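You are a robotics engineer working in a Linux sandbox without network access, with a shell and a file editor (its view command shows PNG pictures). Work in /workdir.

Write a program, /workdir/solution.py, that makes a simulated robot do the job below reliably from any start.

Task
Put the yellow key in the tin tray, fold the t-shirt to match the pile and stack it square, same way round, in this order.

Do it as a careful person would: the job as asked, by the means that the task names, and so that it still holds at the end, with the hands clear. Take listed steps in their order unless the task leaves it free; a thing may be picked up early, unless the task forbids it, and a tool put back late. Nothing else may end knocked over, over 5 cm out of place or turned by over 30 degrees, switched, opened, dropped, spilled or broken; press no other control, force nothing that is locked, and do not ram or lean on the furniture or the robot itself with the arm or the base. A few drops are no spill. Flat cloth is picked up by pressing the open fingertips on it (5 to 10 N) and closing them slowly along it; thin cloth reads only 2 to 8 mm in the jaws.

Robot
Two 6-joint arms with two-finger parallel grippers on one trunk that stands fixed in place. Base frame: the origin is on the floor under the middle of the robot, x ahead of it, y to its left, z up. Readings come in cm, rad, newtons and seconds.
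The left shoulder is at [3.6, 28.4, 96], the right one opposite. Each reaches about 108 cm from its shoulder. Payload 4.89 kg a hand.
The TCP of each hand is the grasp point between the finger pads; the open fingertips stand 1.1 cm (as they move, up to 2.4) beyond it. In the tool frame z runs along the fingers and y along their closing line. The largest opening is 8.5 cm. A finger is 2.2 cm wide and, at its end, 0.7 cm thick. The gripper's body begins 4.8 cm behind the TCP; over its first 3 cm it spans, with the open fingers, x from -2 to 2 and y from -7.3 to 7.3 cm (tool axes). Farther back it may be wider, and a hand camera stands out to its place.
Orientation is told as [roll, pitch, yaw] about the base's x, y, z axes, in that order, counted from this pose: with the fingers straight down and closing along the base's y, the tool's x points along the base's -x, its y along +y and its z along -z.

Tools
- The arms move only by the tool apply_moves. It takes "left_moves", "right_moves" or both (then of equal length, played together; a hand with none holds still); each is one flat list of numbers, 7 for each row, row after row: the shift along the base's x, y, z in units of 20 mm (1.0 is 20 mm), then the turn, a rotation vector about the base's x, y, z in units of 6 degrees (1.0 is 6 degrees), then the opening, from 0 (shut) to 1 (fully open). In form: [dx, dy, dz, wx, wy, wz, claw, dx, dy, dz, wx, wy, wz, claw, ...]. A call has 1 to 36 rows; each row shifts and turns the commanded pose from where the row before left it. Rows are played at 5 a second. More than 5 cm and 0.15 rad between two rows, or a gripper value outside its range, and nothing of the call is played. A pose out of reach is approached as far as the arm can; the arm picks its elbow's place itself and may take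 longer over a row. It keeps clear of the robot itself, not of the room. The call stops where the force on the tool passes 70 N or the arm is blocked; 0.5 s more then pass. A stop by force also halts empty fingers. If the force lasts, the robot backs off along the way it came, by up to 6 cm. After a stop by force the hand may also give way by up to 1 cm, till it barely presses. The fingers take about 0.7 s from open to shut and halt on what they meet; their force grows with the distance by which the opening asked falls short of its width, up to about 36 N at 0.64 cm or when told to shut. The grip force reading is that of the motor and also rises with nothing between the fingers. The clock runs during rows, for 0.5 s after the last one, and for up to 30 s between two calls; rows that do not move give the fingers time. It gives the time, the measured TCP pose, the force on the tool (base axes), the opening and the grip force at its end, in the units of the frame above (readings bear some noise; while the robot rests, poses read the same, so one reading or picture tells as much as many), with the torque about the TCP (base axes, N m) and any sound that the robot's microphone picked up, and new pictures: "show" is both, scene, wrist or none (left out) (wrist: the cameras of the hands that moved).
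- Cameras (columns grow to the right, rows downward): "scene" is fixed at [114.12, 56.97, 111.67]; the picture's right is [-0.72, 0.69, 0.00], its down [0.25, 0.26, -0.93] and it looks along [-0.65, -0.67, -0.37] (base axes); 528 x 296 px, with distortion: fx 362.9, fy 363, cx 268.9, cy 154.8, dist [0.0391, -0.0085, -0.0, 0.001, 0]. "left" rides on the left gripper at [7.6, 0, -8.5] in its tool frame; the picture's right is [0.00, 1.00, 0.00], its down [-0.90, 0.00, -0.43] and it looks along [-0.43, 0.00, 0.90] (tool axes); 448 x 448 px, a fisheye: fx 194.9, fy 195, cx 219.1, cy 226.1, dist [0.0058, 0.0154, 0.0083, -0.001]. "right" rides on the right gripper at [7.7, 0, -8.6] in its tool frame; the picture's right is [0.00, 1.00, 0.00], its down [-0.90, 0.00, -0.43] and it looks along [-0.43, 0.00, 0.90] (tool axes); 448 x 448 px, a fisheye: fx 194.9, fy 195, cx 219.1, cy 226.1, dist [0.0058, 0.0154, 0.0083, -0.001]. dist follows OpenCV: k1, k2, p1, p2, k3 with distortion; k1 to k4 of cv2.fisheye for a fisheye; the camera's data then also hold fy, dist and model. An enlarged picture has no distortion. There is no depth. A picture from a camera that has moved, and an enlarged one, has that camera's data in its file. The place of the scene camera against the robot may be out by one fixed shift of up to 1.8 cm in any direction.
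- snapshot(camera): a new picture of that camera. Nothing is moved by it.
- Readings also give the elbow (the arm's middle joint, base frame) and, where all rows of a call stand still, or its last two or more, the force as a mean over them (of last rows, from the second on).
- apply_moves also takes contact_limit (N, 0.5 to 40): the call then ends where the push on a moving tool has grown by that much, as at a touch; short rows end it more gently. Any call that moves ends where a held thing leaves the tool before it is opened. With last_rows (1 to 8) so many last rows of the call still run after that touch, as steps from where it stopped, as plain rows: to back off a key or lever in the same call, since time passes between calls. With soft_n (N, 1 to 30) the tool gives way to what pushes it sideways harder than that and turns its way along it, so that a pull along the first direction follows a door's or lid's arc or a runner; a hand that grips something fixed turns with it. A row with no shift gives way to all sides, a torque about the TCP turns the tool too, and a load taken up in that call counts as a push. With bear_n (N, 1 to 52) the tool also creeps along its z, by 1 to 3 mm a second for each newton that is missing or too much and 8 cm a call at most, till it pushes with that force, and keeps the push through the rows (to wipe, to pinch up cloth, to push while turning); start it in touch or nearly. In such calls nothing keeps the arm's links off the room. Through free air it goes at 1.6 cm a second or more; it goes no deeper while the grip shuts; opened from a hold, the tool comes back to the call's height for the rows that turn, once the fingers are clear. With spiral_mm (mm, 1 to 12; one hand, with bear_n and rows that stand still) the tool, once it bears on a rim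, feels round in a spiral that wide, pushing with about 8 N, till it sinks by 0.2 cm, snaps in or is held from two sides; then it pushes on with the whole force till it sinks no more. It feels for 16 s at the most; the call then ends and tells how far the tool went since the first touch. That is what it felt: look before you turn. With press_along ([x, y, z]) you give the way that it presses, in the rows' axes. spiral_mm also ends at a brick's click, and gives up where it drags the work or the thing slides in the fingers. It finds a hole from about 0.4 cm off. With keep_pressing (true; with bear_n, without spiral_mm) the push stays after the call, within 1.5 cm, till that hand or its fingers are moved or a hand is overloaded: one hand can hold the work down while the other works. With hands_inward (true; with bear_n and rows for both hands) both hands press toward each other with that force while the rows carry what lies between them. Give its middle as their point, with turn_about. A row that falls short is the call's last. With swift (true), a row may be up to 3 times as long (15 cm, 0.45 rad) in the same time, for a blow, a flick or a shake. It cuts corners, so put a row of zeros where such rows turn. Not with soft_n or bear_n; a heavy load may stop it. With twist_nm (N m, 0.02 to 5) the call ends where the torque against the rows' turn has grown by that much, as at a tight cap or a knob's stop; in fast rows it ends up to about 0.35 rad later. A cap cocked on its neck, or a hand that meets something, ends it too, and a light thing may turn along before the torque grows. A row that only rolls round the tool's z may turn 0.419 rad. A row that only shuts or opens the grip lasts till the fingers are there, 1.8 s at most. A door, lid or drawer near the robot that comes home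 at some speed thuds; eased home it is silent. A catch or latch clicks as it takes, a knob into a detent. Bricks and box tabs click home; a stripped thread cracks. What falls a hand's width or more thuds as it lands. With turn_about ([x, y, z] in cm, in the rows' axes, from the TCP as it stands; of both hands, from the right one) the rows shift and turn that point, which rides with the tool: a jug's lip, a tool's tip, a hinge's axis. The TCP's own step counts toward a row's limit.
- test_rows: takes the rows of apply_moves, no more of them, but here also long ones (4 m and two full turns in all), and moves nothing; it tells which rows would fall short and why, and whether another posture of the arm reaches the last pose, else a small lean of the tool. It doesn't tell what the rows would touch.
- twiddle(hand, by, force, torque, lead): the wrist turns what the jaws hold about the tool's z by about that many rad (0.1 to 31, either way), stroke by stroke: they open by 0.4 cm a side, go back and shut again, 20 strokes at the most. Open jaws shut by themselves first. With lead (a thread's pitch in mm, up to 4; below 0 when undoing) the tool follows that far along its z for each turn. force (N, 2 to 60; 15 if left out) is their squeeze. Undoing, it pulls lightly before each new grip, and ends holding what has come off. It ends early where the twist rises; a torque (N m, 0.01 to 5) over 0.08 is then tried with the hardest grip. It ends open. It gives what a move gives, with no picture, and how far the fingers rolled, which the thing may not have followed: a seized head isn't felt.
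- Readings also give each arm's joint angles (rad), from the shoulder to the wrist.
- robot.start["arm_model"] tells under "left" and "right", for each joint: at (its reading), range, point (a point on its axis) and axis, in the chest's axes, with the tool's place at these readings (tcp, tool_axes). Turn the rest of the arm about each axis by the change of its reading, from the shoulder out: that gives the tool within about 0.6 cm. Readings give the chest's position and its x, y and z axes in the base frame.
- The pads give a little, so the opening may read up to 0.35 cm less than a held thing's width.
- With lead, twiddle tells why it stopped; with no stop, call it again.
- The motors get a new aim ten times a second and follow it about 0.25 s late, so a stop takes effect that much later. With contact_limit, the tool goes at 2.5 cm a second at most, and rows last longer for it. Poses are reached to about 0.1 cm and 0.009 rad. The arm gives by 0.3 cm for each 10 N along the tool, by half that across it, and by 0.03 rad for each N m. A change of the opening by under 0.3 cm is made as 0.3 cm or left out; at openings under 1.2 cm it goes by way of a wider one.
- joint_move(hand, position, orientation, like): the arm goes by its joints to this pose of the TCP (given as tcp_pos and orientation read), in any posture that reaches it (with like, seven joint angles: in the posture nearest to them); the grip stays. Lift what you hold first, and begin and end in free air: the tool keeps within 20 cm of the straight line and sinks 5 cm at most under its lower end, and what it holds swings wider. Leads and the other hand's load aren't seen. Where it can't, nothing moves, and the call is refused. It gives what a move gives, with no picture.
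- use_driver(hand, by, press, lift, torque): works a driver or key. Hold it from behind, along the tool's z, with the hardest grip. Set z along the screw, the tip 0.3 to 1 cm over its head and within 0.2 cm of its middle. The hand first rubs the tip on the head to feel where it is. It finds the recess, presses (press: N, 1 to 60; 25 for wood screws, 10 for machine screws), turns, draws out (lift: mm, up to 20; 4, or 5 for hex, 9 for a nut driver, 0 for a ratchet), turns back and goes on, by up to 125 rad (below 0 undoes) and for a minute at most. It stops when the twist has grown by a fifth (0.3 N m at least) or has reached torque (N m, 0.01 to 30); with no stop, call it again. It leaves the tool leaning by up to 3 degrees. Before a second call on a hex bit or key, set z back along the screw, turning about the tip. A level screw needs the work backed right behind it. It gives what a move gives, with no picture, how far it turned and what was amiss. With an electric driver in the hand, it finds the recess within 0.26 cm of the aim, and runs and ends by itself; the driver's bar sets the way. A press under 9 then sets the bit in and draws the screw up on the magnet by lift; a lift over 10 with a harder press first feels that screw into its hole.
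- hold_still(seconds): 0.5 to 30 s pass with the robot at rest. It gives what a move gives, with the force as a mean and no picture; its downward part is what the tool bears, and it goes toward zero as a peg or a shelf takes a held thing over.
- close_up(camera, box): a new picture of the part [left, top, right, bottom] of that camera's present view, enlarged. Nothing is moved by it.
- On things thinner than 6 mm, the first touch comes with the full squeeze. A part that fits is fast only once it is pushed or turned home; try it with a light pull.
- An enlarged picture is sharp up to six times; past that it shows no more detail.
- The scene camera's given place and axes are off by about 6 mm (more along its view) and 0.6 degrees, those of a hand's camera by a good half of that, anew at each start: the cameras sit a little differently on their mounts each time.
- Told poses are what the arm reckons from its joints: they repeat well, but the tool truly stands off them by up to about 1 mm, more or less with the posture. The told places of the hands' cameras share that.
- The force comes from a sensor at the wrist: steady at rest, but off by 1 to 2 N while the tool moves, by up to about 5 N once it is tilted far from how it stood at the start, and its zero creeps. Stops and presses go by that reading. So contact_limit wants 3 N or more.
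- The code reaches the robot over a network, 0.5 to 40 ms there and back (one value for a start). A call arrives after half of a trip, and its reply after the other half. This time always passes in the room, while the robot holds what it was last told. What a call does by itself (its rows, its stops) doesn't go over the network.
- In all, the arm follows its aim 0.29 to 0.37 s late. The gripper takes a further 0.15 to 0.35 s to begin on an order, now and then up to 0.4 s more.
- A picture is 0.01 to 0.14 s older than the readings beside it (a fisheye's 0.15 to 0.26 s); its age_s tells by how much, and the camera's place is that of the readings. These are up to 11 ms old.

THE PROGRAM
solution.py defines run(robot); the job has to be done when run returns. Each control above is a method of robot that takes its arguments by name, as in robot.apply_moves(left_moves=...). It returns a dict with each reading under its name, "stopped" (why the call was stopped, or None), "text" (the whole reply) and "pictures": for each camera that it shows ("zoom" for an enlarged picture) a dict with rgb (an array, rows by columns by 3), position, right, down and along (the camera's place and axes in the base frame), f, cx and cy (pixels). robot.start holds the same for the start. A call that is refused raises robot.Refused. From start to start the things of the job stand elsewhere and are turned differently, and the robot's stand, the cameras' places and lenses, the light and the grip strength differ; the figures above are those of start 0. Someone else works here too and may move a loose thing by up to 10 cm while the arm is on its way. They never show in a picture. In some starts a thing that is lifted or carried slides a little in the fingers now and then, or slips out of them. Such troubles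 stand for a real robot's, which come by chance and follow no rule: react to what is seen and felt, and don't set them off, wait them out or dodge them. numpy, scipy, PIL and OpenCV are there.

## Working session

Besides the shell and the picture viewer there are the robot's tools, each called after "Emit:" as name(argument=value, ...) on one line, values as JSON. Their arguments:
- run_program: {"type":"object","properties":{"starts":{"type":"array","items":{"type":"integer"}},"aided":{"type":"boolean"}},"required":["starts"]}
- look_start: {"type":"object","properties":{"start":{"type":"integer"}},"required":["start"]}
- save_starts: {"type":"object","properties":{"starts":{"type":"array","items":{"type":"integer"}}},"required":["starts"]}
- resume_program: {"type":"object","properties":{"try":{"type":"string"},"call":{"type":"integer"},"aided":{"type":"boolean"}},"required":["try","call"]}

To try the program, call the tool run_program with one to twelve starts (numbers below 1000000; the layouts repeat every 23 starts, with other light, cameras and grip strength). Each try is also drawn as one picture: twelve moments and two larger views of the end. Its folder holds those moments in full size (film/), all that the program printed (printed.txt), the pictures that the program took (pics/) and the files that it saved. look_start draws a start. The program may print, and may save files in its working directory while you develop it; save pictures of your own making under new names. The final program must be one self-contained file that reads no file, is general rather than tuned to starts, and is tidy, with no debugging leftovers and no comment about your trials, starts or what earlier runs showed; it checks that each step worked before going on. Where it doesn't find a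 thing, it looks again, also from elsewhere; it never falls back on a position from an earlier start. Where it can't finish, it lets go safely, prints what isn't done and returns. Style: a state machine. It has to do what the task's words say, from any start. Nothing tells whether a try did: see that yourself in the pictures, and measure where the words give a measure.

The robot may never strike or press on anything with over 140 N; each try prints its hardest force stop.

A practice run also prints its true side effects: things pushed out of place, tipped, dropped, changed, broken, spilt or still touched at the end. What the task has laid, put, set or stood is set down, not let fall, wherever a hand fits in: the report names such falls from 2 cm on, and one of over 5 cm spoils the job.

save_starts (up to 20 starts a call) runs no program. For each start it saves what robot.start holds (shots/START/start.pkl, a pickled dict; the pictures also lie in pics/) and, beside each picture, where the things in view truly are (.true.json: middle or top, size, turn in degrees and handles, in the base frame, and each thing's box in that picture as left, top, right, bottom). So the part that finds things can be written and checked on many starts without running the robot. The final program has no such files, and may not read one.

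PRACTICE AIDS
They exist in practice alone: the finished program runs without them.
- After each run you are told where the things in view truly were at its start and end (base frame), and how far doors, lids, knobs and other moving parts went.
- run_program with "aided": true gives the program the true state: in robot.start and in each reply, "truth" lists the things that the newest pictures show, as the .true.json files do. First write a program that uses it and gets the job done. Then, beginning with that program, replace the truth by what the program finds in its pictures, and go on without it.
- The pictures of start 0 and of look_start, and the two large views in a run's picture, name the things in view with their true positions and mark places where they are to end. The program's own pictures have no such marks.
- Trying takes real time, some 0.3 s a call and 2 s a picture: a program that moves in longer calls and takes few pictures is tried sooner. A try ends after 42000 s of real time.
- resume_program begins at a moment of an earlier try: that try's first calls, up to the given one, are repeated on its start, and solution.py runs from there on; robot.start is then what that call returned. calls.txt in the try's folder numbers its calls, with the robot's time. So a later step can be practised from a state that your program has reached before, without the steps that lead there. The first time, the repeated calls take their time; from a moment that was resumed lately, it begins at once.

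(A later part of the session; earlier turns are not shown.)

View /workdir/view/a.png

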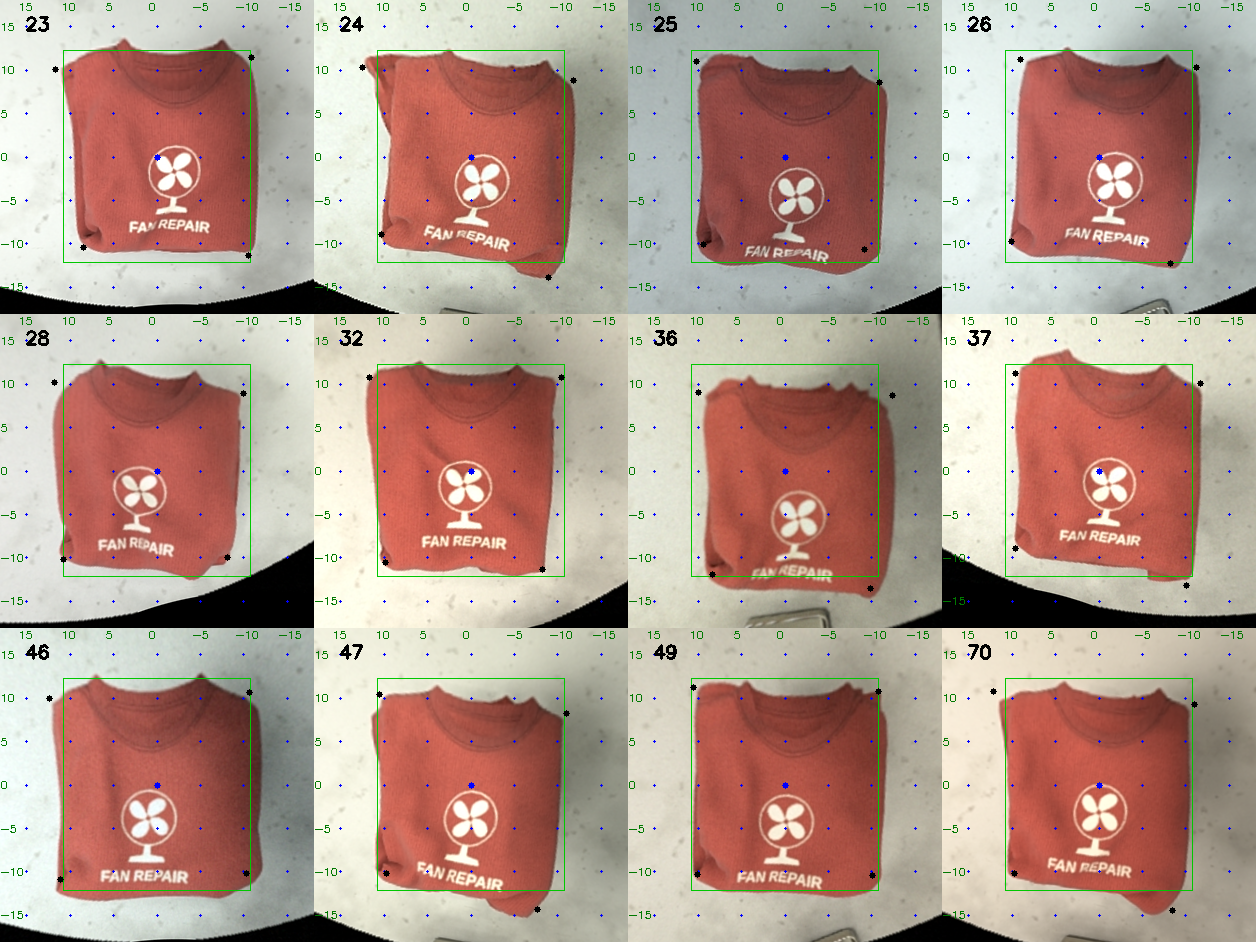

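View /workdir/view/b.png

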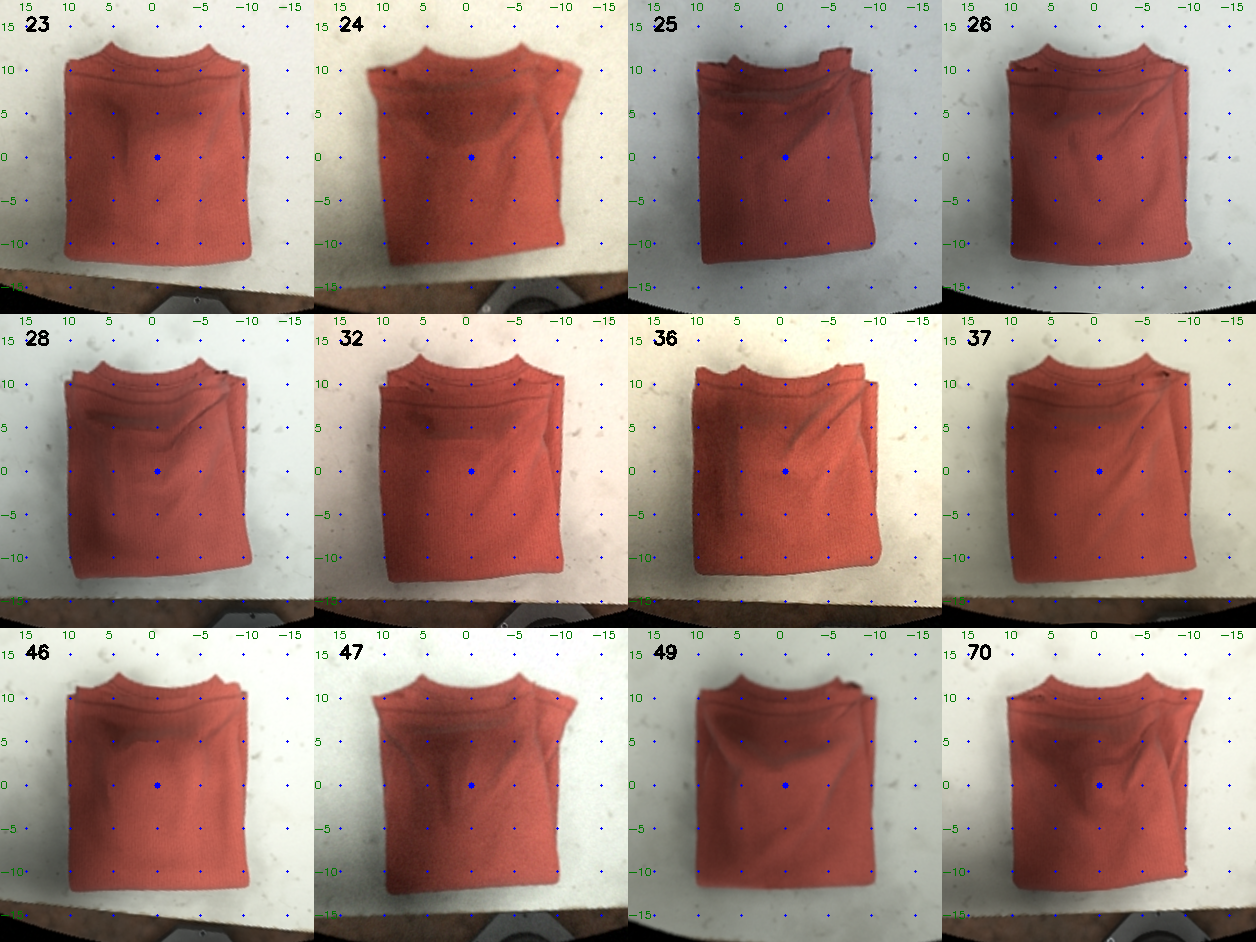

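```bash
cd /workdir && wc -l src/*.py && cat src/d_job.py
```

```text
   50 src/a_head.py
  250 src/b_see.py
  169 src/c_move.py
  492 src/d_job.py
  961 total


# ---------------------------------------------------------------- the job

KEY_HEAD = -1.9         # from the middle of the key to the middle of its head
KEY_OPENING = 3.8       # of the fingers around the key's head
TRAY = np.array([5.5, 4.25])        # half its length and width
FOLDED = np.array([12.2, 10.7])     # half the length and width of a shirt on the pile
PILE_HEIGHT = 4.1
STRIP = 20.3            # width with the sides folded in; it spreads a little when it is turned over
RIGHT_CREASE = 9.8      # from the shirt's middle
TOLERANCE = 2.5         # of the stacked shirt's edges
PINCH = 3.6             # opening from which flat cloth is pinched
SCOOP = 5.0             # opening from which a folded edge is taken
SCOOP_STEP = 0.7        # how much higher the finger on the cloth stands than the one beside it
SCOOP_DRAW = 1.5        # how far that finger draws the top layer toward the edge
CAUGHT = 2.3            # how far the cloth then reaches into the fingers
HEM_SHORT = 0.9         # the hem is laid this far short of the neck
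HEM_INSET = 0.8         # and this far inside the right edge, so that it ends up hidden
SKEW = {'left': 35, 'right': 0}     # turn of each hand against the packet's edge, which keeps the arms apart
HANG = 24.4             # height from which the packet's lower flap trails on the pile
TRAIL = -11.0           # how far past the pile's middle the hands trail it
RELEASE = 2.7           # opening with which the packet's edge is stroked flat
ATTEMPTS = 6            # for each step
SLEEVE_SPOTS = [(37.3, 26), (35.5, 25), (33.5, 23.8), (33, 22.5), (35, 21.8), (38, 23.5)]
HAND_CORNERS = np.array([(a * x, b * y, z) for a in (-1, 0, 1) for b in (-1, 1)
                         for x, y, z in ((1.1, 2.5, 0), (1.1, 2.7, 2), (1.1, 2.9, 3.7), (1.4, 4.4, 5), (2, 4.9, 7))])


def hold(yaw, swing, skew, bend):
    """Attitude of a hand on a cloth's side edge.

    The cloth leaves the edge downward, or swung to the left; the fingers point into it, skewed
    ahead, and bent out of its plane.
    """
    return rot(yaw) * rot(roll=swing) * rot(pitch=skew) * rot(roll=bend)


class Job:
    """A state machine: each state does one step, checks it and returns the next state."""

    def __init__(self, robot):
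        self.arms = Arms(robot)
        self.undone = ['put the key in the tray', 'fold the t-shirt', 'stack it square on the pile']
        self.misses = 0
        self.table = self.edge = None
        self.touched = np.inf
        self.key = self.tray = self.shirt = self.strip = self.packet = self.pile = None
        self.key_turn = self.right_edge = self.apart = self.taper = self.spots = None

    # ---- shared moves

    def look(self, **places):
        """Hold hand cameras over places and take their pictures; after a miss, from elsewhere."""
        turn = 2.4 * self.misses
        aside = (self.misses > 0) * np.array([-5 * np.cos(turn), 7 * np.sin(turn), 0])
        goals = {h: Goal(place + aside + [9.5, 0, -9.4], rot(pitch=10), FULL_OPENING) for h, place in places.items()}
        return self.arms.travel(goals, show='wrist')['pictures']

    def around(self, picture, point, height, reach):
        frame = Frame(np.array([point[0], point[1], self.table + height]))
        return View(picture, frame, (-reach, reach), (-reach, reach))

    def park(self, hand):
        self.arms.move({hand: Goal(np.array([56, 48 if hand == 'left' else -32, self.table + 24]), rot())})

    def pinch(self, hands, inward):
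        """Press the open fingertips on the cloth and shut them along it; the inner finger stays put."""
        arms = self.arms
        if max(arms.touch(h, 4) for h in hands) > self.table + 1.1:
            raise Trouble('something is in the way of the fingers')
        slide = inward * PINCH / 2
        stops = [arms.shift(hands, -0.24 * UP)]
        stops += [arms.shift(hands, (0.07 * t - 0.24) * UP + (t - 0.2) * slide, PINCH * (1 - t)) for t in (0.25, 0.5, 0.75, 1)]
        stops += [arms.shift(hands, -0.17 * UP + slide)] * 3
        arms.move(*stops)
        self.check_grip(hands)

    def scoop(self, edges, yaws):
        """Take a folded right edge at these points: one finger pins the cloth, the other sweeps the edge up to it."""
        arms = self.arms

        def tilt(gap):
            return np.degrees(np.arcsin(SCOOP_STEP / (max(gap, 0.8) + 0.7)))

        goals = arms.lean({h: Goal(edges[h] + rot(yaws[h]).apply([0, 2.5, 0]), rot(yaws[h], roll=tilt(SCOOP))) for h in HANDS},
                          choices=level)
        jaws = {h: goals[h].attitude.apply([0, 1, 0]) for h in HANDS}
        spots = {h: edges[h] + (SCOOP / 2 - 0.8) * jaws[h] for h in HANDS}
        for hand in HANDS:
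            arms.move({hand: Goal(spots[hand] + 9 * UP, goals[hand].attitude, SCOOP)})
        arms.move({h: Goal(spots[h] + 2 * UP) for h in HANDS}, step=4)
        for hand in HANDS:
            arms.touch(hand, 4)
        pins = {h: arms.tip(h) + SCOOP / 2 * jaws[h] - 0.25 * UP for h in HANDS}

        def sweep(hand, gap, opening):
            roll = Rot.from_rotvec(np.cross(jaws[hand], UP) * (tilt(gap) - tilt(SCOOP)), degrees=True)
            longer = 0.0235 * ((SCOOP - 1.2) ** 2 - (gap - 1.2) ** 2)
            drawn = SCOOP_DRAW * (1 - gap / SCOOP) * (jaws[hand] - jaws[hand][2] * UP)
            tip = pins[hand] - drawn - max(gap, 0.6) / 2 * roll.apply(jaws[hand]) + longer * UP
            return Goal(tip, roll * goals[hand].attitude, opening)

        gaps = np.r_[SCOOP, np.linspace(SCOOP, 0, 7), 0, 0]
        arms.move(*[{h: sweep(h, gap, opening) for h in HANDS} for gap, opening in zip(gaps, gaps[1:])])
        self.check_grip(HANDS, 0.25)

    def check_grip(self, hands, thickness=0.1):
        if any(self.arms.gap(h) < thickness for h in hands):
            raise Trouble('the cloth is not in the fingers')

    def brush_off(self, hands, outward, clearance=-np.inf, opening=2.2):
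        """Let go of an edge and stroke it flat, the rear fingertip at least that far above where it was held."""
        arms, starts = self.arms, {}
        for hand in hands:
            attitude = arms.attitude(hand)
            rear = -np.sign(attitude.apply([0, 1, 0]) @ outward)
            corners = attitude.apply([(x, rear * (opening / 2 + y), 0) for x in (-1.1, 1.1) for y in (0, 0.7)])
            starts[hand] = arms.tip(hand) + max(0.1, clearance - corners[:, 2].min()) * UP
        print('rise', np.round([starts[h][2] - arms.tip(h)[2] for h in hands], 1))  # DEV
        arms.move(*[{h: Goal(starts[h] + d * outward, None, opening) for h in hands} for d in (0.15, 0.4, 0.8, 4.5)], step=2.5)
        arms.move(arms.shift(hands, 7 * UP - [2, 0, 0]))

    def let_go(self):
        """Set down whatever the hands hold, and lift them clear."""
        arms = self.arms
        holding = [h for h in HANDS if arms.opening[h] < 2 and arms.gap(h) > arms.opening[h] + 0.1]
        if holding:
            ahead = max(0, self.edge + 5 - min(arms.tip(h)[0] for h in holding))
            if ahead:
                arms.move(arms.shift(holding, [ahead, 0, 0]))
            depth = min(arms.tip(h)[2] for h in holding) - self.table - 1.5
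            if depth > 0.5:
                arms.move(arms.shift(holding, -depth * UP), step=1, contact_limit=4)
            arms.move(arms.shift(holding, 0 * UP, 3.4))
        low = [h for h in HANDS if arms.tip(h)[2] < arms.floor + 12]
        if low:
            arms.move(arms.shift(low, 12 * UP - [2, 0, 0]))

    # ---- the key

    def survey(self):
        z = self.arms.base['left'][2]
        pictures = self.look(left=np.array([68, 32, z + 22]), right=np.array([66, -16, z + 16]))
        self.table = self.arms.floor = table_height(pictures)
        self.edge = table_edge(pictures['left'], self.table)
        self.shirt = find_shirt(pictures['left'], self.table) or self.shirt
        self.pile = find_pile(pictures['right'], self.table + PILE_HEIGHT - 0.8) or self.pile
        self.key = find_key(self.around(pictures['right'], (68, -8), 1.2, 30)) or self.key
        self.tray = find_tray(self.around(pictures['right'], (68, -16), 1.8, 30)) or self.tray
        for name in ('shirt', 'pile', 'key', 'tray'):
            if getattr(self, name) is None:
                raise Trouble(f'the {name} is not in view')
        return self.take_key

    def finger_room(self, key):
        """The room between the tray's wall and the open fingers around the head of a key."""
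        def past_rim(points):
            uv = np.abs(self.tray.local(points.reshape(-1, 3))[:, :2]) - TRAY
            return np.linalg.norm(np.maximum(uv, 0), axis=1) + np.minimum(uv.max(1), 0)

        pads = past_rim(key.at(KEY_HEAD + np.array([[-1.1], [0], [1.1]]), np.array([-1, 1]) * (KEY_OPENING / 2 + 0.8)))
        return pads.min() if past_rim(self.key.at(KEY_HEAD, 0))[0] > 0 else -pads.max() - 0.6

    def free_key(self):
        """Press the shut fingers on the key's head and draw it away from the tray's wall."""
        arms, key = self.arms, self.key
        u, v = max(((2.2 * np.cos(a), 2.2 * np.sin(a)) for a in np.radians(range(0, 360, 30))),
                   key=lambda way: self.finger_room(key.moved(*way)))
        arms.move(*[{'right': Goal(key.at(KEY_HEAD, 0, w), None, 0)} for w in (4, 3, 2)], step=2)
        arms.touch('right')
        arms.move(arms.shift(['right'], -0.1 * UP), arms.shift(['right'], key.along(u, v, -0.1)), step=0.6)
        arms.move(arms.shift(['right'], 5 * UP))
        return self.check_key

    def take_key(self):
        arms = self.arms
        for _ in range(4):
            yaw = (self.key.yaw + 90) % 180 - 90
            above = self.key.at(KEY_HEAD, 0, 6)
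            picture = arms.move({'right': Goal(above, rot(yaw), KEY_OPENING)}, show='wrist')['pictures']['right']
            key = find_key(self.around(picture, above, 1.2, 17), self.key.yaw + np.arange(-60, 61, 12))
            if key is None:
                raise Trouble('the key is not where it was')
            self.key = key
            if np.linalg.norm(key.at(KEY_HEAD, 0, 6) - above) < 2:
                break
        head = self.key.at(KEY_HEAD, 0)
        if self.finger_room(self.key) < 0:
            return self.free_key
        yaw += (self.key.yaw - yaw + 90) % 180 - 90
        arms.move({'right': Goal(head + 3 * UP, rot(yaw))}, {'right': Goal(head + 1.8 * UP)}, step=3)
        ground = arms.touch('right', 5) + 0.25
        if ground > self.table + 1.5:
            arms.move(arms.shift(['right'], 3 * UP))
            return self.free_key
        arms.move(arms.shift(['right'], 0.6 * UP), arms.shift(['right'], 0.6 * UP, 1.3))
        arms.move(arms.shift(['right'], 4.3 * UP))
        if not 1.5 < arms.gap('right') < 2.6:
            raise Trouble('the key is not in the fingers')
        self.touched = self.table = arms.floor = min(ground, self.touched)
        self.key_turn = self.key.yaw - yaw
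        return self.put_key

    def carry_key(self, *goals, **options):
        reply = self.arms.move(*[{'right': goal} for goal in goals], **options)
        if self.arms.gap('right') < 1.5:
            raise Trouble('the key has slipped out of the fingers')
        return reply

    def put_key(self):
        arms = self.arms
        for _ in range(4):
            yaw = np.degrees(arms.attitude('right').as_euler('xyz')[2])
            yaw = min((self.tray.yaw + k for k in (-180, 0, 180) if abs(self.tray.yaw + k) < 115), key=lambda a: abs(a - yaw))
            above = Frame(np.array([*self.tray.origin[:2], self.table]), yaw).at(5.5, 0, 4.8)
            picture = self.carry_key(Goal(above, rot(yaw)), show='wrist')['pictures']['right']
            tray = find_tray(self.around(picture, self.tray.origin, 1.8, 19))
            if tray is None:
                raise Trouble('the tray is not where it was')
            old, self.tray = self.tray, tray
            if np.linalg.norm((tray.origin - old.origin)[:2]) < 2:
                break
        yaw += (self.tray.yaw - yaw + 90) % 180 - 90
        spot = Frame(self.tray.origin, yaw + self.key_turn).at(KEY_HEAD, 0)
        self.carry_key(Goal(spot + 3 * UP, rot(yaw)), Goal(spot + 0.6 * UP), step=3)
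        arms.touch('right')
        arms.move(arms.shift(['right'], 0 * UP, 3.4), arms.shift(['right'], 6 * UP))
        self.key = self.tray
        return self.check_key

    def check_key(self):
        """Look for the key and the tray at a slant, at which the tin does not glare."""
        middle = (self.tray.origin + self.key.origin) / 2
        picture = self.look(right=middle + [-13, 0, 25])['right']
        key, tray = find_key(self.around(picture, middle, 1.3, 27)), find_tray(self.around(picture, middle, 1.8, 27))
        self.key, self.tray = key or self.key, tray or self.tray
        if key is None or tray is None:
            raise Trouble('the key and the tray are not both in view')
        if np.any(np.abs(tray.local(key.at(np.array([-3.5, 3.5]), 0))[:, :2]) > TRAY + 0.1):
            return self.take_key
        self.undone = self.undone[-2:]
        return self.see_shirt

    # ---- the sides

    def shirt_view(self, part):
        """Look at the shirt from above and place it anew by that part of its outline."""
        x, y, _ = self.shirt.at(17, 0)
        picture = self.look(left=np.array([min(x, 82), y, self.table + 40]))['left']
        view = View(picture, self.shirt.moved(w=self.table + 0.5 - self.shirt.origin[2]), (-12, 62), (-38, 38))
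        shirt, share = fit_outline([view], OUTLINE[part], self.shirt)
        print('share', round(share, 2))  # DEV
        if share < 0.5:
            self.shirt = find_shirt(picture, self.table) or self.shirt
            raise Trouble('the shirt is not where it was')
        self.shirt = shirt.moved(w=self.table - shirt.origin[2])
        return view

    def edges(self, view, us):
        """The right and left edge of the cloth at these places along the shirt, from its middle line."""
        return [self.shirt.local(view.frame.at(us, v))[:, 1] for v in view.sides(view.cloth_at(25, 0), us)]

    def see_shirt(self):
        self.park('right')
        self.shirt_view(OUTLINE[:, 0] >= 0)
        return self.fold_right

    def sleeve_grip(self, side):
        """A spot on a sleeve, and an attitude, if possible untwisted, in which the left hand gets there clear of the pile."""
        for twist, (u, v) in product((5, 30), np.roll(SLEEVE_SPOTS, -self.misses, axis=0)):
            spot = self.shirt.at(u, side * v)
            for attitude in self.arms.reaching('left', spot, self.shirt.yaw, twist):
                corners = spot + attitude.apply(HAND_CORNERS)
                beside = np.any(np.abs(self.pile.local(corners)[:, :2]) > [12.6, 11.6], axis=1)
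                if np.all(beside | (corners[:, 2] > self.table + PILE_HEIGHT)):
                    return spot, attitude
        raise Trouble('a sleeve is out of reach')

    def fold_side(self, side, crease):
        """Turn one side in by its sleeve, so that the crease lies that far from the shirt's middle."""
        arms, shirt = self.arms, self.shirt
        inward = shirt.along(0, -side)
        spot, attitude = self.sleeve_grip(side)
        print('spot', shirt.local(spot).round(1), attitude.as_euler('xyz', degrees=True).round())  # DEV
        arms.move({'left': Goal(spot + 8 * UP, attitude, PINCH)}, {'left': Goal(spot + 1.8 * UP)})
        self.pinch(['left'], inward)
        start = arms.tip('left')
        turn = attitude.as_euler('xyz', degrees=True)[2] - shirt.yaw
        way = 2 * (side * shirt.local(spot)[1] - PINCH / 2 - crease - 0.7)
        end = start + way * inward
        end[2] = self.table + (1.7 if side < 0 else 2.1)
        stops = []
        for angle in np.linspace(0, np.pi, 9)[1:]:
            part = (1 - np.cos(angle)) / 2
            tip = start + (end - start) * part + shirt.along(1.5 * part ** 3, 0, 7.2 * np.sin(angle))
            stops.append({'left': Goal(tip, rot(shirt.yaw + turn * (1 - part), 0, side * 42 * part), onward=4.5 * part * inward)})
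        arms.travel(*stops, step=4)
        self.check_grip(['left'])
        self.brush_off(['left'], inward, 1.1)

    def fold_right(self):
        self.fold_side(-1, RIGHT_CREASE)
        return self.see_half

    def see_half(self):
        right, _ = self.edges(self.shirt_view(OUTLINE[:, 1] > -7), np.array([3.0, 12, 22, 32, 38, 42]))
        print('right edge', right.round(1))  # DEV
        self.right_edge = -np.median(right)
        return self.fold_right if right[4] < -24 else self.fold_left

    def fold_left(self):
        self.fold_side(1, STRIP - np.clip(self.right_edge, RIGHT_CREASE - 1.2, RIGHT_CREASE + 0.7))
        return self.see_strip

    def see_strip(self):
        view = self.shirt_view(np.abs(OUTLINE[:, 1]) < 7)
        right, left = self.edges(view, np.array([3.0, 12, 22, 32, 38, 42]))
        print('edges', right.round(1), left.round(1))  # DEV
        if left[4] > 24:
            return self.fold_left
        strip = view.cloth_at(25, 0)
        us = np.linspace(4, 42, 20)
        right, left = view.sides(strip, us)
        slope, offset = np.polyfit(us, (right + left) / 2, 1)
        self.taper = np.mean((left - right)[-2:] - (left - right)[:2])
        self.apart = min(np.mean((left - right)[:2]) / 2, 11.3) - 2.2
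        vs = offset + self.apart * np.array([1, -1])
        hem = view.ends(strip, vs)[0]
        self.strip = view.frame.moved(hem.mean(), offset, -0.5, np.degrees(np.arctan(slope)))
        self.spots = {h: view.frame.at(u + 1.3, v, -0.5) for h, u, v in zip(HANDS, hem, vs)}
        return self.fold_hem

    # ---- the hem

    def plan_drag(self):
        """Where the crease will lie once the strip is dragged within both arms' reach, clear of the left shoulder."""
        hem, tail = self.strip.at(2, 0), self.strip.at(38, 0)
        goal = np.array([max(31, self.edge - 18.5), 0, self.table])
        goal[1] = min(36.5, tail[1], hem[1] + (goal[0] - hem[0]) * np.tan(np.radians(self.strip.yaw)))
        goal[0] = max(goal[0], goal[1] - 1)
        for point in np.linspace(hem, goal, 12):
            tail = point + 36 * (tail - point) / np.linalg.norm(tail - point)
        return Frame(goal, np.degrees(np.arctan2(tail[1] - goal[1], tail[0] - goal[0]))).moved(21)

    def on_hem(self, frame, u, w, pitch, onward=0.0):
        return {h: Goal(frame.at(u, side * self.apart, w), rot(frame.yaw, pitch) * rot(-90 * side), onward=frame.along(onward, 0))
                for h, side in zip(HANDS, (1, -1))}

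    def hem_arc(self, crease, angles):
        for angle in angles:
            radius = 20.2 - 2.2 * np.sin(np.radians(angle))
            u, w = radius * np.cos(np.radians(angle)), 2.2 + (radius - 2.2) * np.sin(np.radians(angle))
            yield self.on_hem(crease, u, w, np.interp(angle, [0, 160], [-25, 20]), np.interp(angle, [0, 90], [4.5, 0]))

    def find_crease(self, pictures, planned):
        """With the hem held up: where the crease has to lie for the hem to meet the collar, or None."""
        views = [View(pictures[h], planned.moved(w=0.4), (8, 40), (-22, 22)) for h in HANDS]
        with suppress(Trouble):
            pieces = [view.cloth_at(15, 0) for view in views]
            far = np.median([view.ends(piece, np.median(view.uv(piece)[:, 1]) + np.linspace(-6, 6, 9))[1]
                             for view, piece in zip(views, pieces)])
            us = np.linspace(11, far - 4, 8)
            middle = (views[0].sides(pieces[0], us)[1] + views[1].sides(pieces[1], us)[0]) / 2
            collar, share = fit_outline(views, COLLAR, planned.moved(far - 48.8, middle.mean()))
            neck = planned.local(collar.at(NECK, 0))[0] if share > 0.7 else far - 0.4
            turn = np.clip(np.degrees(np.arctan(np.polyfit(us, middle, 1)[0])), -6, 6)
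            print('far', round(far, 1), 'middle', middle[[0, -1]].round(1), 'neck', round(neck, 1), 'share', round(share, 2))  # DEV
            return planned.moved(neck, middle[-1], turn=turn).moved(-HEM_SHORT - 22.7)
        return None

    def fold_hem(self):
        arms, strip, spots = self.arms, self.strip, self.spots
        planned = self.plan_drag()
        attitudes = {h: arms.reaching(h, spots[h], strip.yaw + turn)[:1] for h, turn in zip(HANDS, (-90, 90))}
        if not all(attitudes.values()):
            raise Trouble('the hem is out of reach')
        arms.move(*[{h: Goal(spots[h] + strip.along(0, side * v, w), attitudes[h][0], PINCH) for h, side in zip(HANDS, (1, -1))}
                    for v, w in ((4, 11), (0, 6), (0, 1.5))])
        self.pinch(HANDS, strip.along(1, 0))
        lifted = {h: Goal(spots[h] + strip.along(1, 0, 3), attitudes[h][0]) for h in HANDS}
        drag = [lifted, self.on_hem(planned, -21, 6, 10), *self.hem_arc(planned, (135, 110, 85))]
        for way in (drag, self.hem_arc(planned, [72])):
            pictures = arms.travel(*way, step=4, show='wrist')['pictures']
            self.check_grip(HANDS)
            crease = self.find_crease(pictures, planned)
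            if crease:
                break
        crease = crease or planned
        aside = np.clip(HEM_INSET - self.taper / 2, -0.6, 0.4)
        arms.travel(*self.hem_arc(crease.moved(0, aside), (60, 40, 20, 0)), step=4)
        self.brush_off(HANDS, crease.along(1, 0), 0.45)
        self.packet = crease.moved(11.6)
        return self.see_packet

    # ---- the pile

    def see_packet(self):
        self.pile.origin[2] = self.table + PILE_HEIGHT - 0.8
        pictures = self.look(left=self.packet.at(-2, 0, 30), right=self.pile.at(-4, 0, 30))
        for _ in range(2):
            view = View(pictures['right'], self.pile, (-22, 22), (-22, 22))
            self.pile, _, _ = rectangle(view, view.cloth_at(0, 0))
            view = View(pictures['left'], self.packet.moved(w=0.8), (-22, 22), (-22, 22))
            self.packet, length, width = rectangle(view, view.cloth_at(0, 0))
            self.packet.origin[2] = self.table
        print('packet', self.packet, np.round([length, width], 1), 'pile', self.pile)  # DEV
        if length > 30 or width > 28:
            raise Trouble('the shirt is not folded to the size of the pile')
        us = np.array([2.0, 19.6]) - length / 2
        vs = view.sides(view.cloth_at(0, 0), np.maximum(us, 2.5 - length / 2))[0]
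        self.spots = {h: view.frame.at(u, v, -0.8) for h, u, v in zip(HANDS, us, vs)}
        self.undone = self.undone[-1:]
        return self.stack

    def trail_end(self, pile, u):
        """How far to the right the left hand can carry its corner over the pile."""
        for v in np.arange(TRAIL, -3, 0.25):
            goal = self.arms.lean({'left': Goal(pile.at(u, v, HANG), hold(pile.yaw, 0, SKEW['left'], 0))})['left']
            if self.arms.spare('left', goal.tip, goal.attitude) > 0.2:
                return v
        raise Trouble('the pile is out of reach')

    def stack(self):
        """Hang the packet by its right edge, trail its lower side over the pile and lay the rest back on it."""
        arms, packet, pile = self.arms, self.packet, self.pile.moved(0.5, w=0.8)
        self.scoop(self.spots, {h: packet.yaw - SKEW[h] for h in HANDS})
        held = {h: packet.local(arms.tip(h)) for h in HANDS}
        edge = np.mean([held[h][1] for h in HANDS])
        if self.trail_end(pile, held['left'][0]) > TRAIL + 2:
            pile = pile.moved(-1.2)
        short = self.trail_end(pile, held['left'][0]) - TRAIL
        limit = {'left': TRAIL + short, 'right': TRAIL + max(0, short - 2.5)}
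        height = HANG + min(short, 2.5)
        end = FOLDED[1] - CAUGHT
        print('held', np.round(list(held.values()), 1).tolist(), 'R', round(self.right_edge, 1), 'start', limit['left'], 'height', height, 'end', round(end, 1))  # DEV

        def both(frame, v, w, swing=0, bend=0, onward=0.0):
            return {h: Goal(frame.at(held[h][0], max(v, limit[h]) if frame is pile else v, w),
                            hold(frame.yaw, swing, SKEW[h], bend), onward=frame.along(0, onward)) for h in HANDS}

        lift = ((0.8, 4, 75, -52), (3.6, 11, 45, -30), (6.8, 19, 20, -12), (8, height + 4, 0, 0))
        arms.travel(*[both(packet, edge + v, *rest) for v, *rest in lift], step=3)
        self.check_grip(HANDS)
        arms.travel(*[both(pile, v, height) for v in np.r_[limit['left'] + np.array([28, 20, 13, 6]), TRAIL, TRAIL]], step=3)
        lay = ((19, 20, 0, 0, 0), (15.5, 14.5, -12, 2, 0), (9.5, 9, -30, 10, 1), (3.8, 4.7, -60, 33, 3), (0, 1.6, -90, 55, 5))
        arms.travel(*[both(pile, end - v, *rest) for v, *rest in lay], step=2.5)
        self.brush_off(HANDS, pile.along(0, 1.2), opening=RELEASE)
        self.park('left')
        return self.see_stack

    def see_stack(self):
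        """The print must show in the middle of the pile, and no cloth may lie far past the pile's edges."""
        picture = self.look(right=self.pile.at(-4, 0, 30))['right']
        view = View(picture, self.pile.moved(w=2.8), (-22, 22), (-22, 22))
        cloth = view.cloth_at(0, 0)
        motif = morph(cloth, cv2.MORPH_ERODE, 3) & view.pale
        if motif.sum() * view.cell ** 2 < 5:
            raise Trouble('the shirt does not lie front up')
        offset = view.uv(motif)[:, 1].mean()
        outline = np.percentile(view.uv(cloth), [0.5, 99.5], axis=0)
        print('offset', round(offset, 1), 'outline', outline.T.round(1).tolist())  # DEV
        if abs(offset) > TOLERANCE or np.any(np.abs(outline) > FOLDED + TOLERANCE):
            raise Trouble('the shirt does not lie square on the pile')
        self.undone = []
        return None


def run(robot):
    job = Job(robot)
    after_miss = {job.take_key: job.check_key, job.free_key: job.check_key, job.put_key: job.check_key,
                  job.fold_right: job.see_half, job.fold_left: job.see_strip, job.fold_hem: job.see_strip,
                  job.stack: job.see_packet}
    visits = Counter()
    state, failed = job.survey, None
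    while state and job.misses < ATTEMPTS and visits[state] < 2 * ATTEMPTS:
        visits[state] += 1
        print('STATE', state.__name__, job.arms.now['time'])  # DEV
        try:
            following = state()
            if state == failed:
                job.misses = 0
        except (Trouble, robot.Refused, ValueError, IndexError) as trouble:
            print(f'{state.__name__}: {trouble}')
            print('TROUBLE', repr(trouble))  # DEV
            job.misses += 1
            failed, following = state, after_miss.get(state, state)
            with suppress(Trouble, robot.Refused):
                job.let_go()
        state = following
    if job.undone:
        print('Not done:', ', '.join(job.undone))
```

```bash
cd /workdir && cat src/a_head.py && cat src/c_move.py && cat build.sh
```

```text
"""Put the yellow key in the tin tray, then fold the t-shirt and stack it on the pile.

The shirt lies face down with its hem toward the robot. One hand folds in each side, both hands
fold the hem up to the collar, and both turn the packet over sideways, like a page, onto the pile.
Lengths are in cm, angles in degrees and forces in N.
"""
from collections import Counter
from contextlib import suppress
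from dataclasses import dataclass, replace
from itertools import product

import cv2
import numpy as np
from scipy import ndimage
from scipy.optimize import least_squares
from scipy.spatial.distance import cdist
from scipy.spatial.transform import Rotation as Rot

HANDS = ('left', 'right')
UP = np.array([0.0, 0.0, 1.0])


class Trouble(Exception):
    """A step did not work."""


def rot(yaw=0.0, pitch=0.0, roll=0.0):
    """From fingers down: roll points them to the left, pitch points them ahead."""
    return Rot.from_euler('xyz', [roll, -pitch, yaw], degrees=True)


@dataclass
class Frame:
    """A level frame: u ahead, v to the left, w up."""
    origin: np.ndarray
    yaw: float = 0.0

    def along(self, u, v, w=0.0):
        c, s = np.cos(np.radians(self.yaw)), np.sin(np.radians(self.yaw))
        return np.stack(np.broadcast_arrays(u * c - v * s, u * s + v * c, w), -1)

    def at(self, u, v, w=0.0):
        return self.origin + self.along(u, v, w)

    def local(self, point):
        return rot(-self.yaw).apply(point - self.origin)

    def moved(self, u=0.0, v=0.0, w=0.0, turn=0.0):
        return Frame(self.at(u, v, w), self.yaw + turn)


# ---------------------------------------------------------------- moving

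FINGER = 2.35           # from the TCP to the fingertips
FULL_OPENING = 8.5
TILTS = Rot.from_rotvec([(a, b, 0) for a in range(-56, 57, 4) for b in range(-56, 57, 4)], degrees=True)


@dataclass
class Goal:
    """Where a hand's fingertips go. None keeps the attitude or opening; onward is reach to keep in hand."""
    tip: np.ndarray
    attitude: Rot = None
    opening: float = None
    onward: np.ndarray = 0.0


def fingers(attitude):
    return attitude.apply(-UP)


def tilted(attitude):
    """Attitudes that lean from this one to all sides."""
    return TILTS * attitude


def level(attitude, twist=30):
    """Attitudes near this one that keep the fingertips' heights as they are, the plainest first."""
    turn, pitch = np.mgrid[-twist:twist + 1:5, -40:41:2].reshape(2, -1)
    order = np.argsort(2 * turn ** 2 + pitch ** 2)
    return Rot.from_euler('z', turn[order, None], degrees=True) * attitude * Rot.from_euler('y', pitch[order, None], degrees=True)


class Arms:
    """Both arms: their readings, and moves that stay within reach and apart from each other."""

    def __init__(self, robot):
        self.robot = robot
        self.now = dict(robot.start)
        self.opening = {h: min(self.gap(h), FULL_OPENING) for h in HANDS}
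        self.base = {h: np.add(self.now['chest position'], self.now['arm_model'][h]['point'][0]) for h in HANDS}
        self.floor = 0.0

    def attitude(self, hand):
        return Rot.from_euler('xyz', self.now[hand + '_orientation'])

    def tip(self, hand):
        return self.now[hand + '_tcp_pos'] + FINGER * fingers(self.attitude(hand))

    def gap(self, hand):
        return self.now[hand + '_finger_gap']

    def links(self, hand, tip, attitudes):
        """For each attitude: the reach to spare, the camera's height, and balls that cover the arm."""
        side = 1 if hand == 'left' else -1
        base, z = self.base[hand], fingers(attitudes)
        palm, wrist = tip - 10.4 * z, tip - 26.55 * z
        camera = palm + attitudes.apply([-9, 0, 0])
        x, y, _ = (wrist - base).T
        heading = np.arctan2(y, x) + side * np.arcsin(13.4 / np.maximum(np.hypot(x, y), 14))
        ahead = np.c_[np.cos(heading), np.sin(heading), 0 * x]
        across = np.cross(UP, ahead)
        link = np.cross(z, across)
        link /= np.linalg.norm(link, axis=1, keepdims=True)
        knuckle = wrist - 10 * link
        forearm = knuckle + side * 12.7 * across
        out, up = np.sum((knuckle - base) * ahead, 1), knuckle[:, 2] - base[2]
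        span = np.hypot(out, up)
        rise = np.arctan2(up, out) + np.arccos(np.clip((span ** 2 + 42.5 ** 2 - 39.2 ** 2) / (85 * span), -1, 1))
        elbow = base + 42.5 * (np.cos(rise)[:, None] * ahead + np.sin(rise)[:, None] * UP)
        shoulder = base - side * 13.6 * across
        parts = [(palm, wrist - 3.2 * z, 4.0, 6), (camera, camera, 1.5, 1), (wrist, knuckle - 3 * link, 4.1, 4),
                 (knuckle, forearm, 4.3, 4), (forearm, forearm + 0.2 * (elbow - forearm), 5.4, 2),
                 (forearm + 0.35 * (elbow - forearm), elbow, 7.8, 6), (shoulder, shoulder + 0.5 * (elbow - base), 7.8, 5)]
        centres = np.concatenate([np.linspace(a, b, n, axis=1) for a, b, _, n in parts], axis=1)
        radii = np.concatenate([[radius] * n for _, _, radius, n in parts])
        return np.minimum(81.7 - span, span - 16.5), camera[:, 2], centres, radii

    def spare(self, hand, tip, attitude):
        return self.links(hand, tip, Rot.concatenate([attitude]))[0][0]

    def lean(self, goals, margin=1.5, choices=tilted):
        """Tilt the hands as little as it takes to reach their goals and to keep apart."""
        options = {}
        for hand, goal in goals.items():
            attitudes = choices(goal.attitude)
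            reach, camera, centres, radii = self.links(hand, goal.tip + goal.onward, attitudes)
            cost = (np.degrees((attitudes * goal.attitude.inv()).magnitude()) ** 2 + 1e4 * np.maximum(0, 0.7 - reach)
                    + 3e3 * np.maximum(0, self.floor + 3 - camera))
            keep = np.argsort(cost)[np.r_[:30, 30:330:6]]
            options[hand] = attitudes[keep], cost[keep], centres[keep]
        best = dict.fromkeys(goals, 0)
        if len(goals) == 2:
            (_, cost_l, balls_l), (_, cost_r, balls_r) = options['left'], options['right']
            apart = cdist(np.vstack(balls_l), np.vstack(balls_r)).reshape(len(cost_l), len(radii), len(cost_r), -1)
            apart = ((apart - radii).min(3) - radii[:, None]).min(1)
            cost = cost_l[:, None] + cost_r + 3e3 * np.maximum(0, margin - apart)
            best = dict(zip(HANDS, np.unravel_index(cost.argmin(), cost.shape)))
        return {h: replace(goal, attitude=options[h][0][int(best[h])]) for h, goal in goals.items()}

    def reaching(self, hand, tip, yaw, twist=30):
        """The attitudes that reach a point with both fingertips at one height, the plainest first."""
        attitudes = level(rot(yaw), twist)
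        return [attitudes[int(k)] for k in np.flatnonzero(self.links(hand, tip, attitudes)[0] > 0.6)]

    def rows(self, stops, step):
        """The rows that lead through stops, each a goal for one or both hands."""
        state = {h: Goal(self.tip(h), self.attitude(h), self.opening[h]) for h in stops[0]}
        rows = {h: [] for h in state}
        for stop in stops:
            legs = {}
            for hand, goal in stop.items():
                old = state[hand]
                new = state[hand] = Goal(goal.tip, old.attitude if goal.attitude is None else goal.attitude,
                                         old.opening if goal.opening is None else goal.opening)
                shift = new.tip - old.tip - FINGER * (fingers(new.attitude) - fingers(old.attitude))
                legs[hand] = shift, (new.attitude * old.attitude.inv()).as_rotvec(degrees=True), old.opening, new.opening
            count = int(np.ceil(max(max(np.linalg.norm(shift) / step, np.linalg.norm(turn) / 8.3, 1)
                                    for shift, turn, _, _ in legs.values())))
            for hand, (shift, turn, first, last) in legs.items():
                rows[hand] += [[*shift / count / 2, *turn / count / 6, opening / FULL_OPENING]
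                               for opening in np.linspace(first, last, count + 1)[1:]]
        return {h: np.array(rows[h]) for h in rows}

    def move(self, *stops, step=4.8, **options):
        """Go through stops in rows of up to step cm. Before a picture the arms get time to settle."""
        rows = self.rows(stops + stops[-1:] * 3 * ('show' in options), step)
        for first in range(0, max(map(len, rows.values())), 36):
            batch = {h: rows[h][first:first + 36] for h in rows}
            reply = self.robot.apply_moves(**{h + '_moves': batch[h].ravel().tolist() for h in batch}, **options)
            self.now.update(reply)
            self.opening.update({h: batch[h][-1, 6] * FULL_OPENING for h in batch})
            if reply['stopped']:
                break
        if 'contact_limit' not in options and any(np.linalg.norm(self.tip(h) - stops[-1][h].tip) > 3 for h in rows):
            raise Trouble('a hand did not get where it was sent')
        return reply

    def travel(self, *stops, **options):
        """Move with the hands tilted as needed, the farther apart if the robot finds the way too tight.

        A stop at which the arms would still meet is left out.
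        """
        for margin in (1.5, 3.5, 6.0):
            leaning = [self.lean(stop, margin) for stop in stops]
            rows = self.rows(leaning, 12)
            if len(rows) == 1 or 'other arm' not in self.robot.test_rows(
                    **{h + '_moves': rows[h][:36].ravel().tolist() for h in rows})['text']:
                break
        try:
            return self.move(*leaning, **options)
        except Trouble:
            hand = next(iter(rows))
            passed = 1 + np.argmin([np.linalg.norm(stop[hand].tip - self.tip(hand)) for stop in stops])
            if 'other arm' not in self.now['text'] or passed == len(stops):
                raise
            return self.travel(*stops[passed:], **options)

    def shift(self, hands, offset, opening=None):
        """A stop at which hands stand shifted from where they are now."""
        return {h: Goal(self.tip(h) + offset, None, opening) for h in hands}

    def touch(self, hand, depth=3.0):
        """Lower a hand until it touches something; the height of its lower fingertip."""
        if not self.move(self.shift([hand], -depth * UP), step=0.5, contact_limit=3.5)['stopped']:
            raise Trouble('the fingers found nothing to touch')
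        across, jaws = np.abs(self.attitude(hand).as_matrix()[2, :2])
        return self.tip(hand)[2] - 1.1 * across - (self.gap(hand) / 2 + 0.7) * jaws

cd /workdir
if [ "$1" = dev ]; then cat src/a_head.py src/b_see.py src/c_move.py src/d_job.py dev/spy.py dev/variants.py > solution.py
else cat src/a_head.py src/b_see.py src/c_move.py src/d_job.py | grep -v '# DEV$' > solution.py; fi
if [ -n "$2" ]; then cat dev/exp.py dev/$2.py >> solution.py; fi
```

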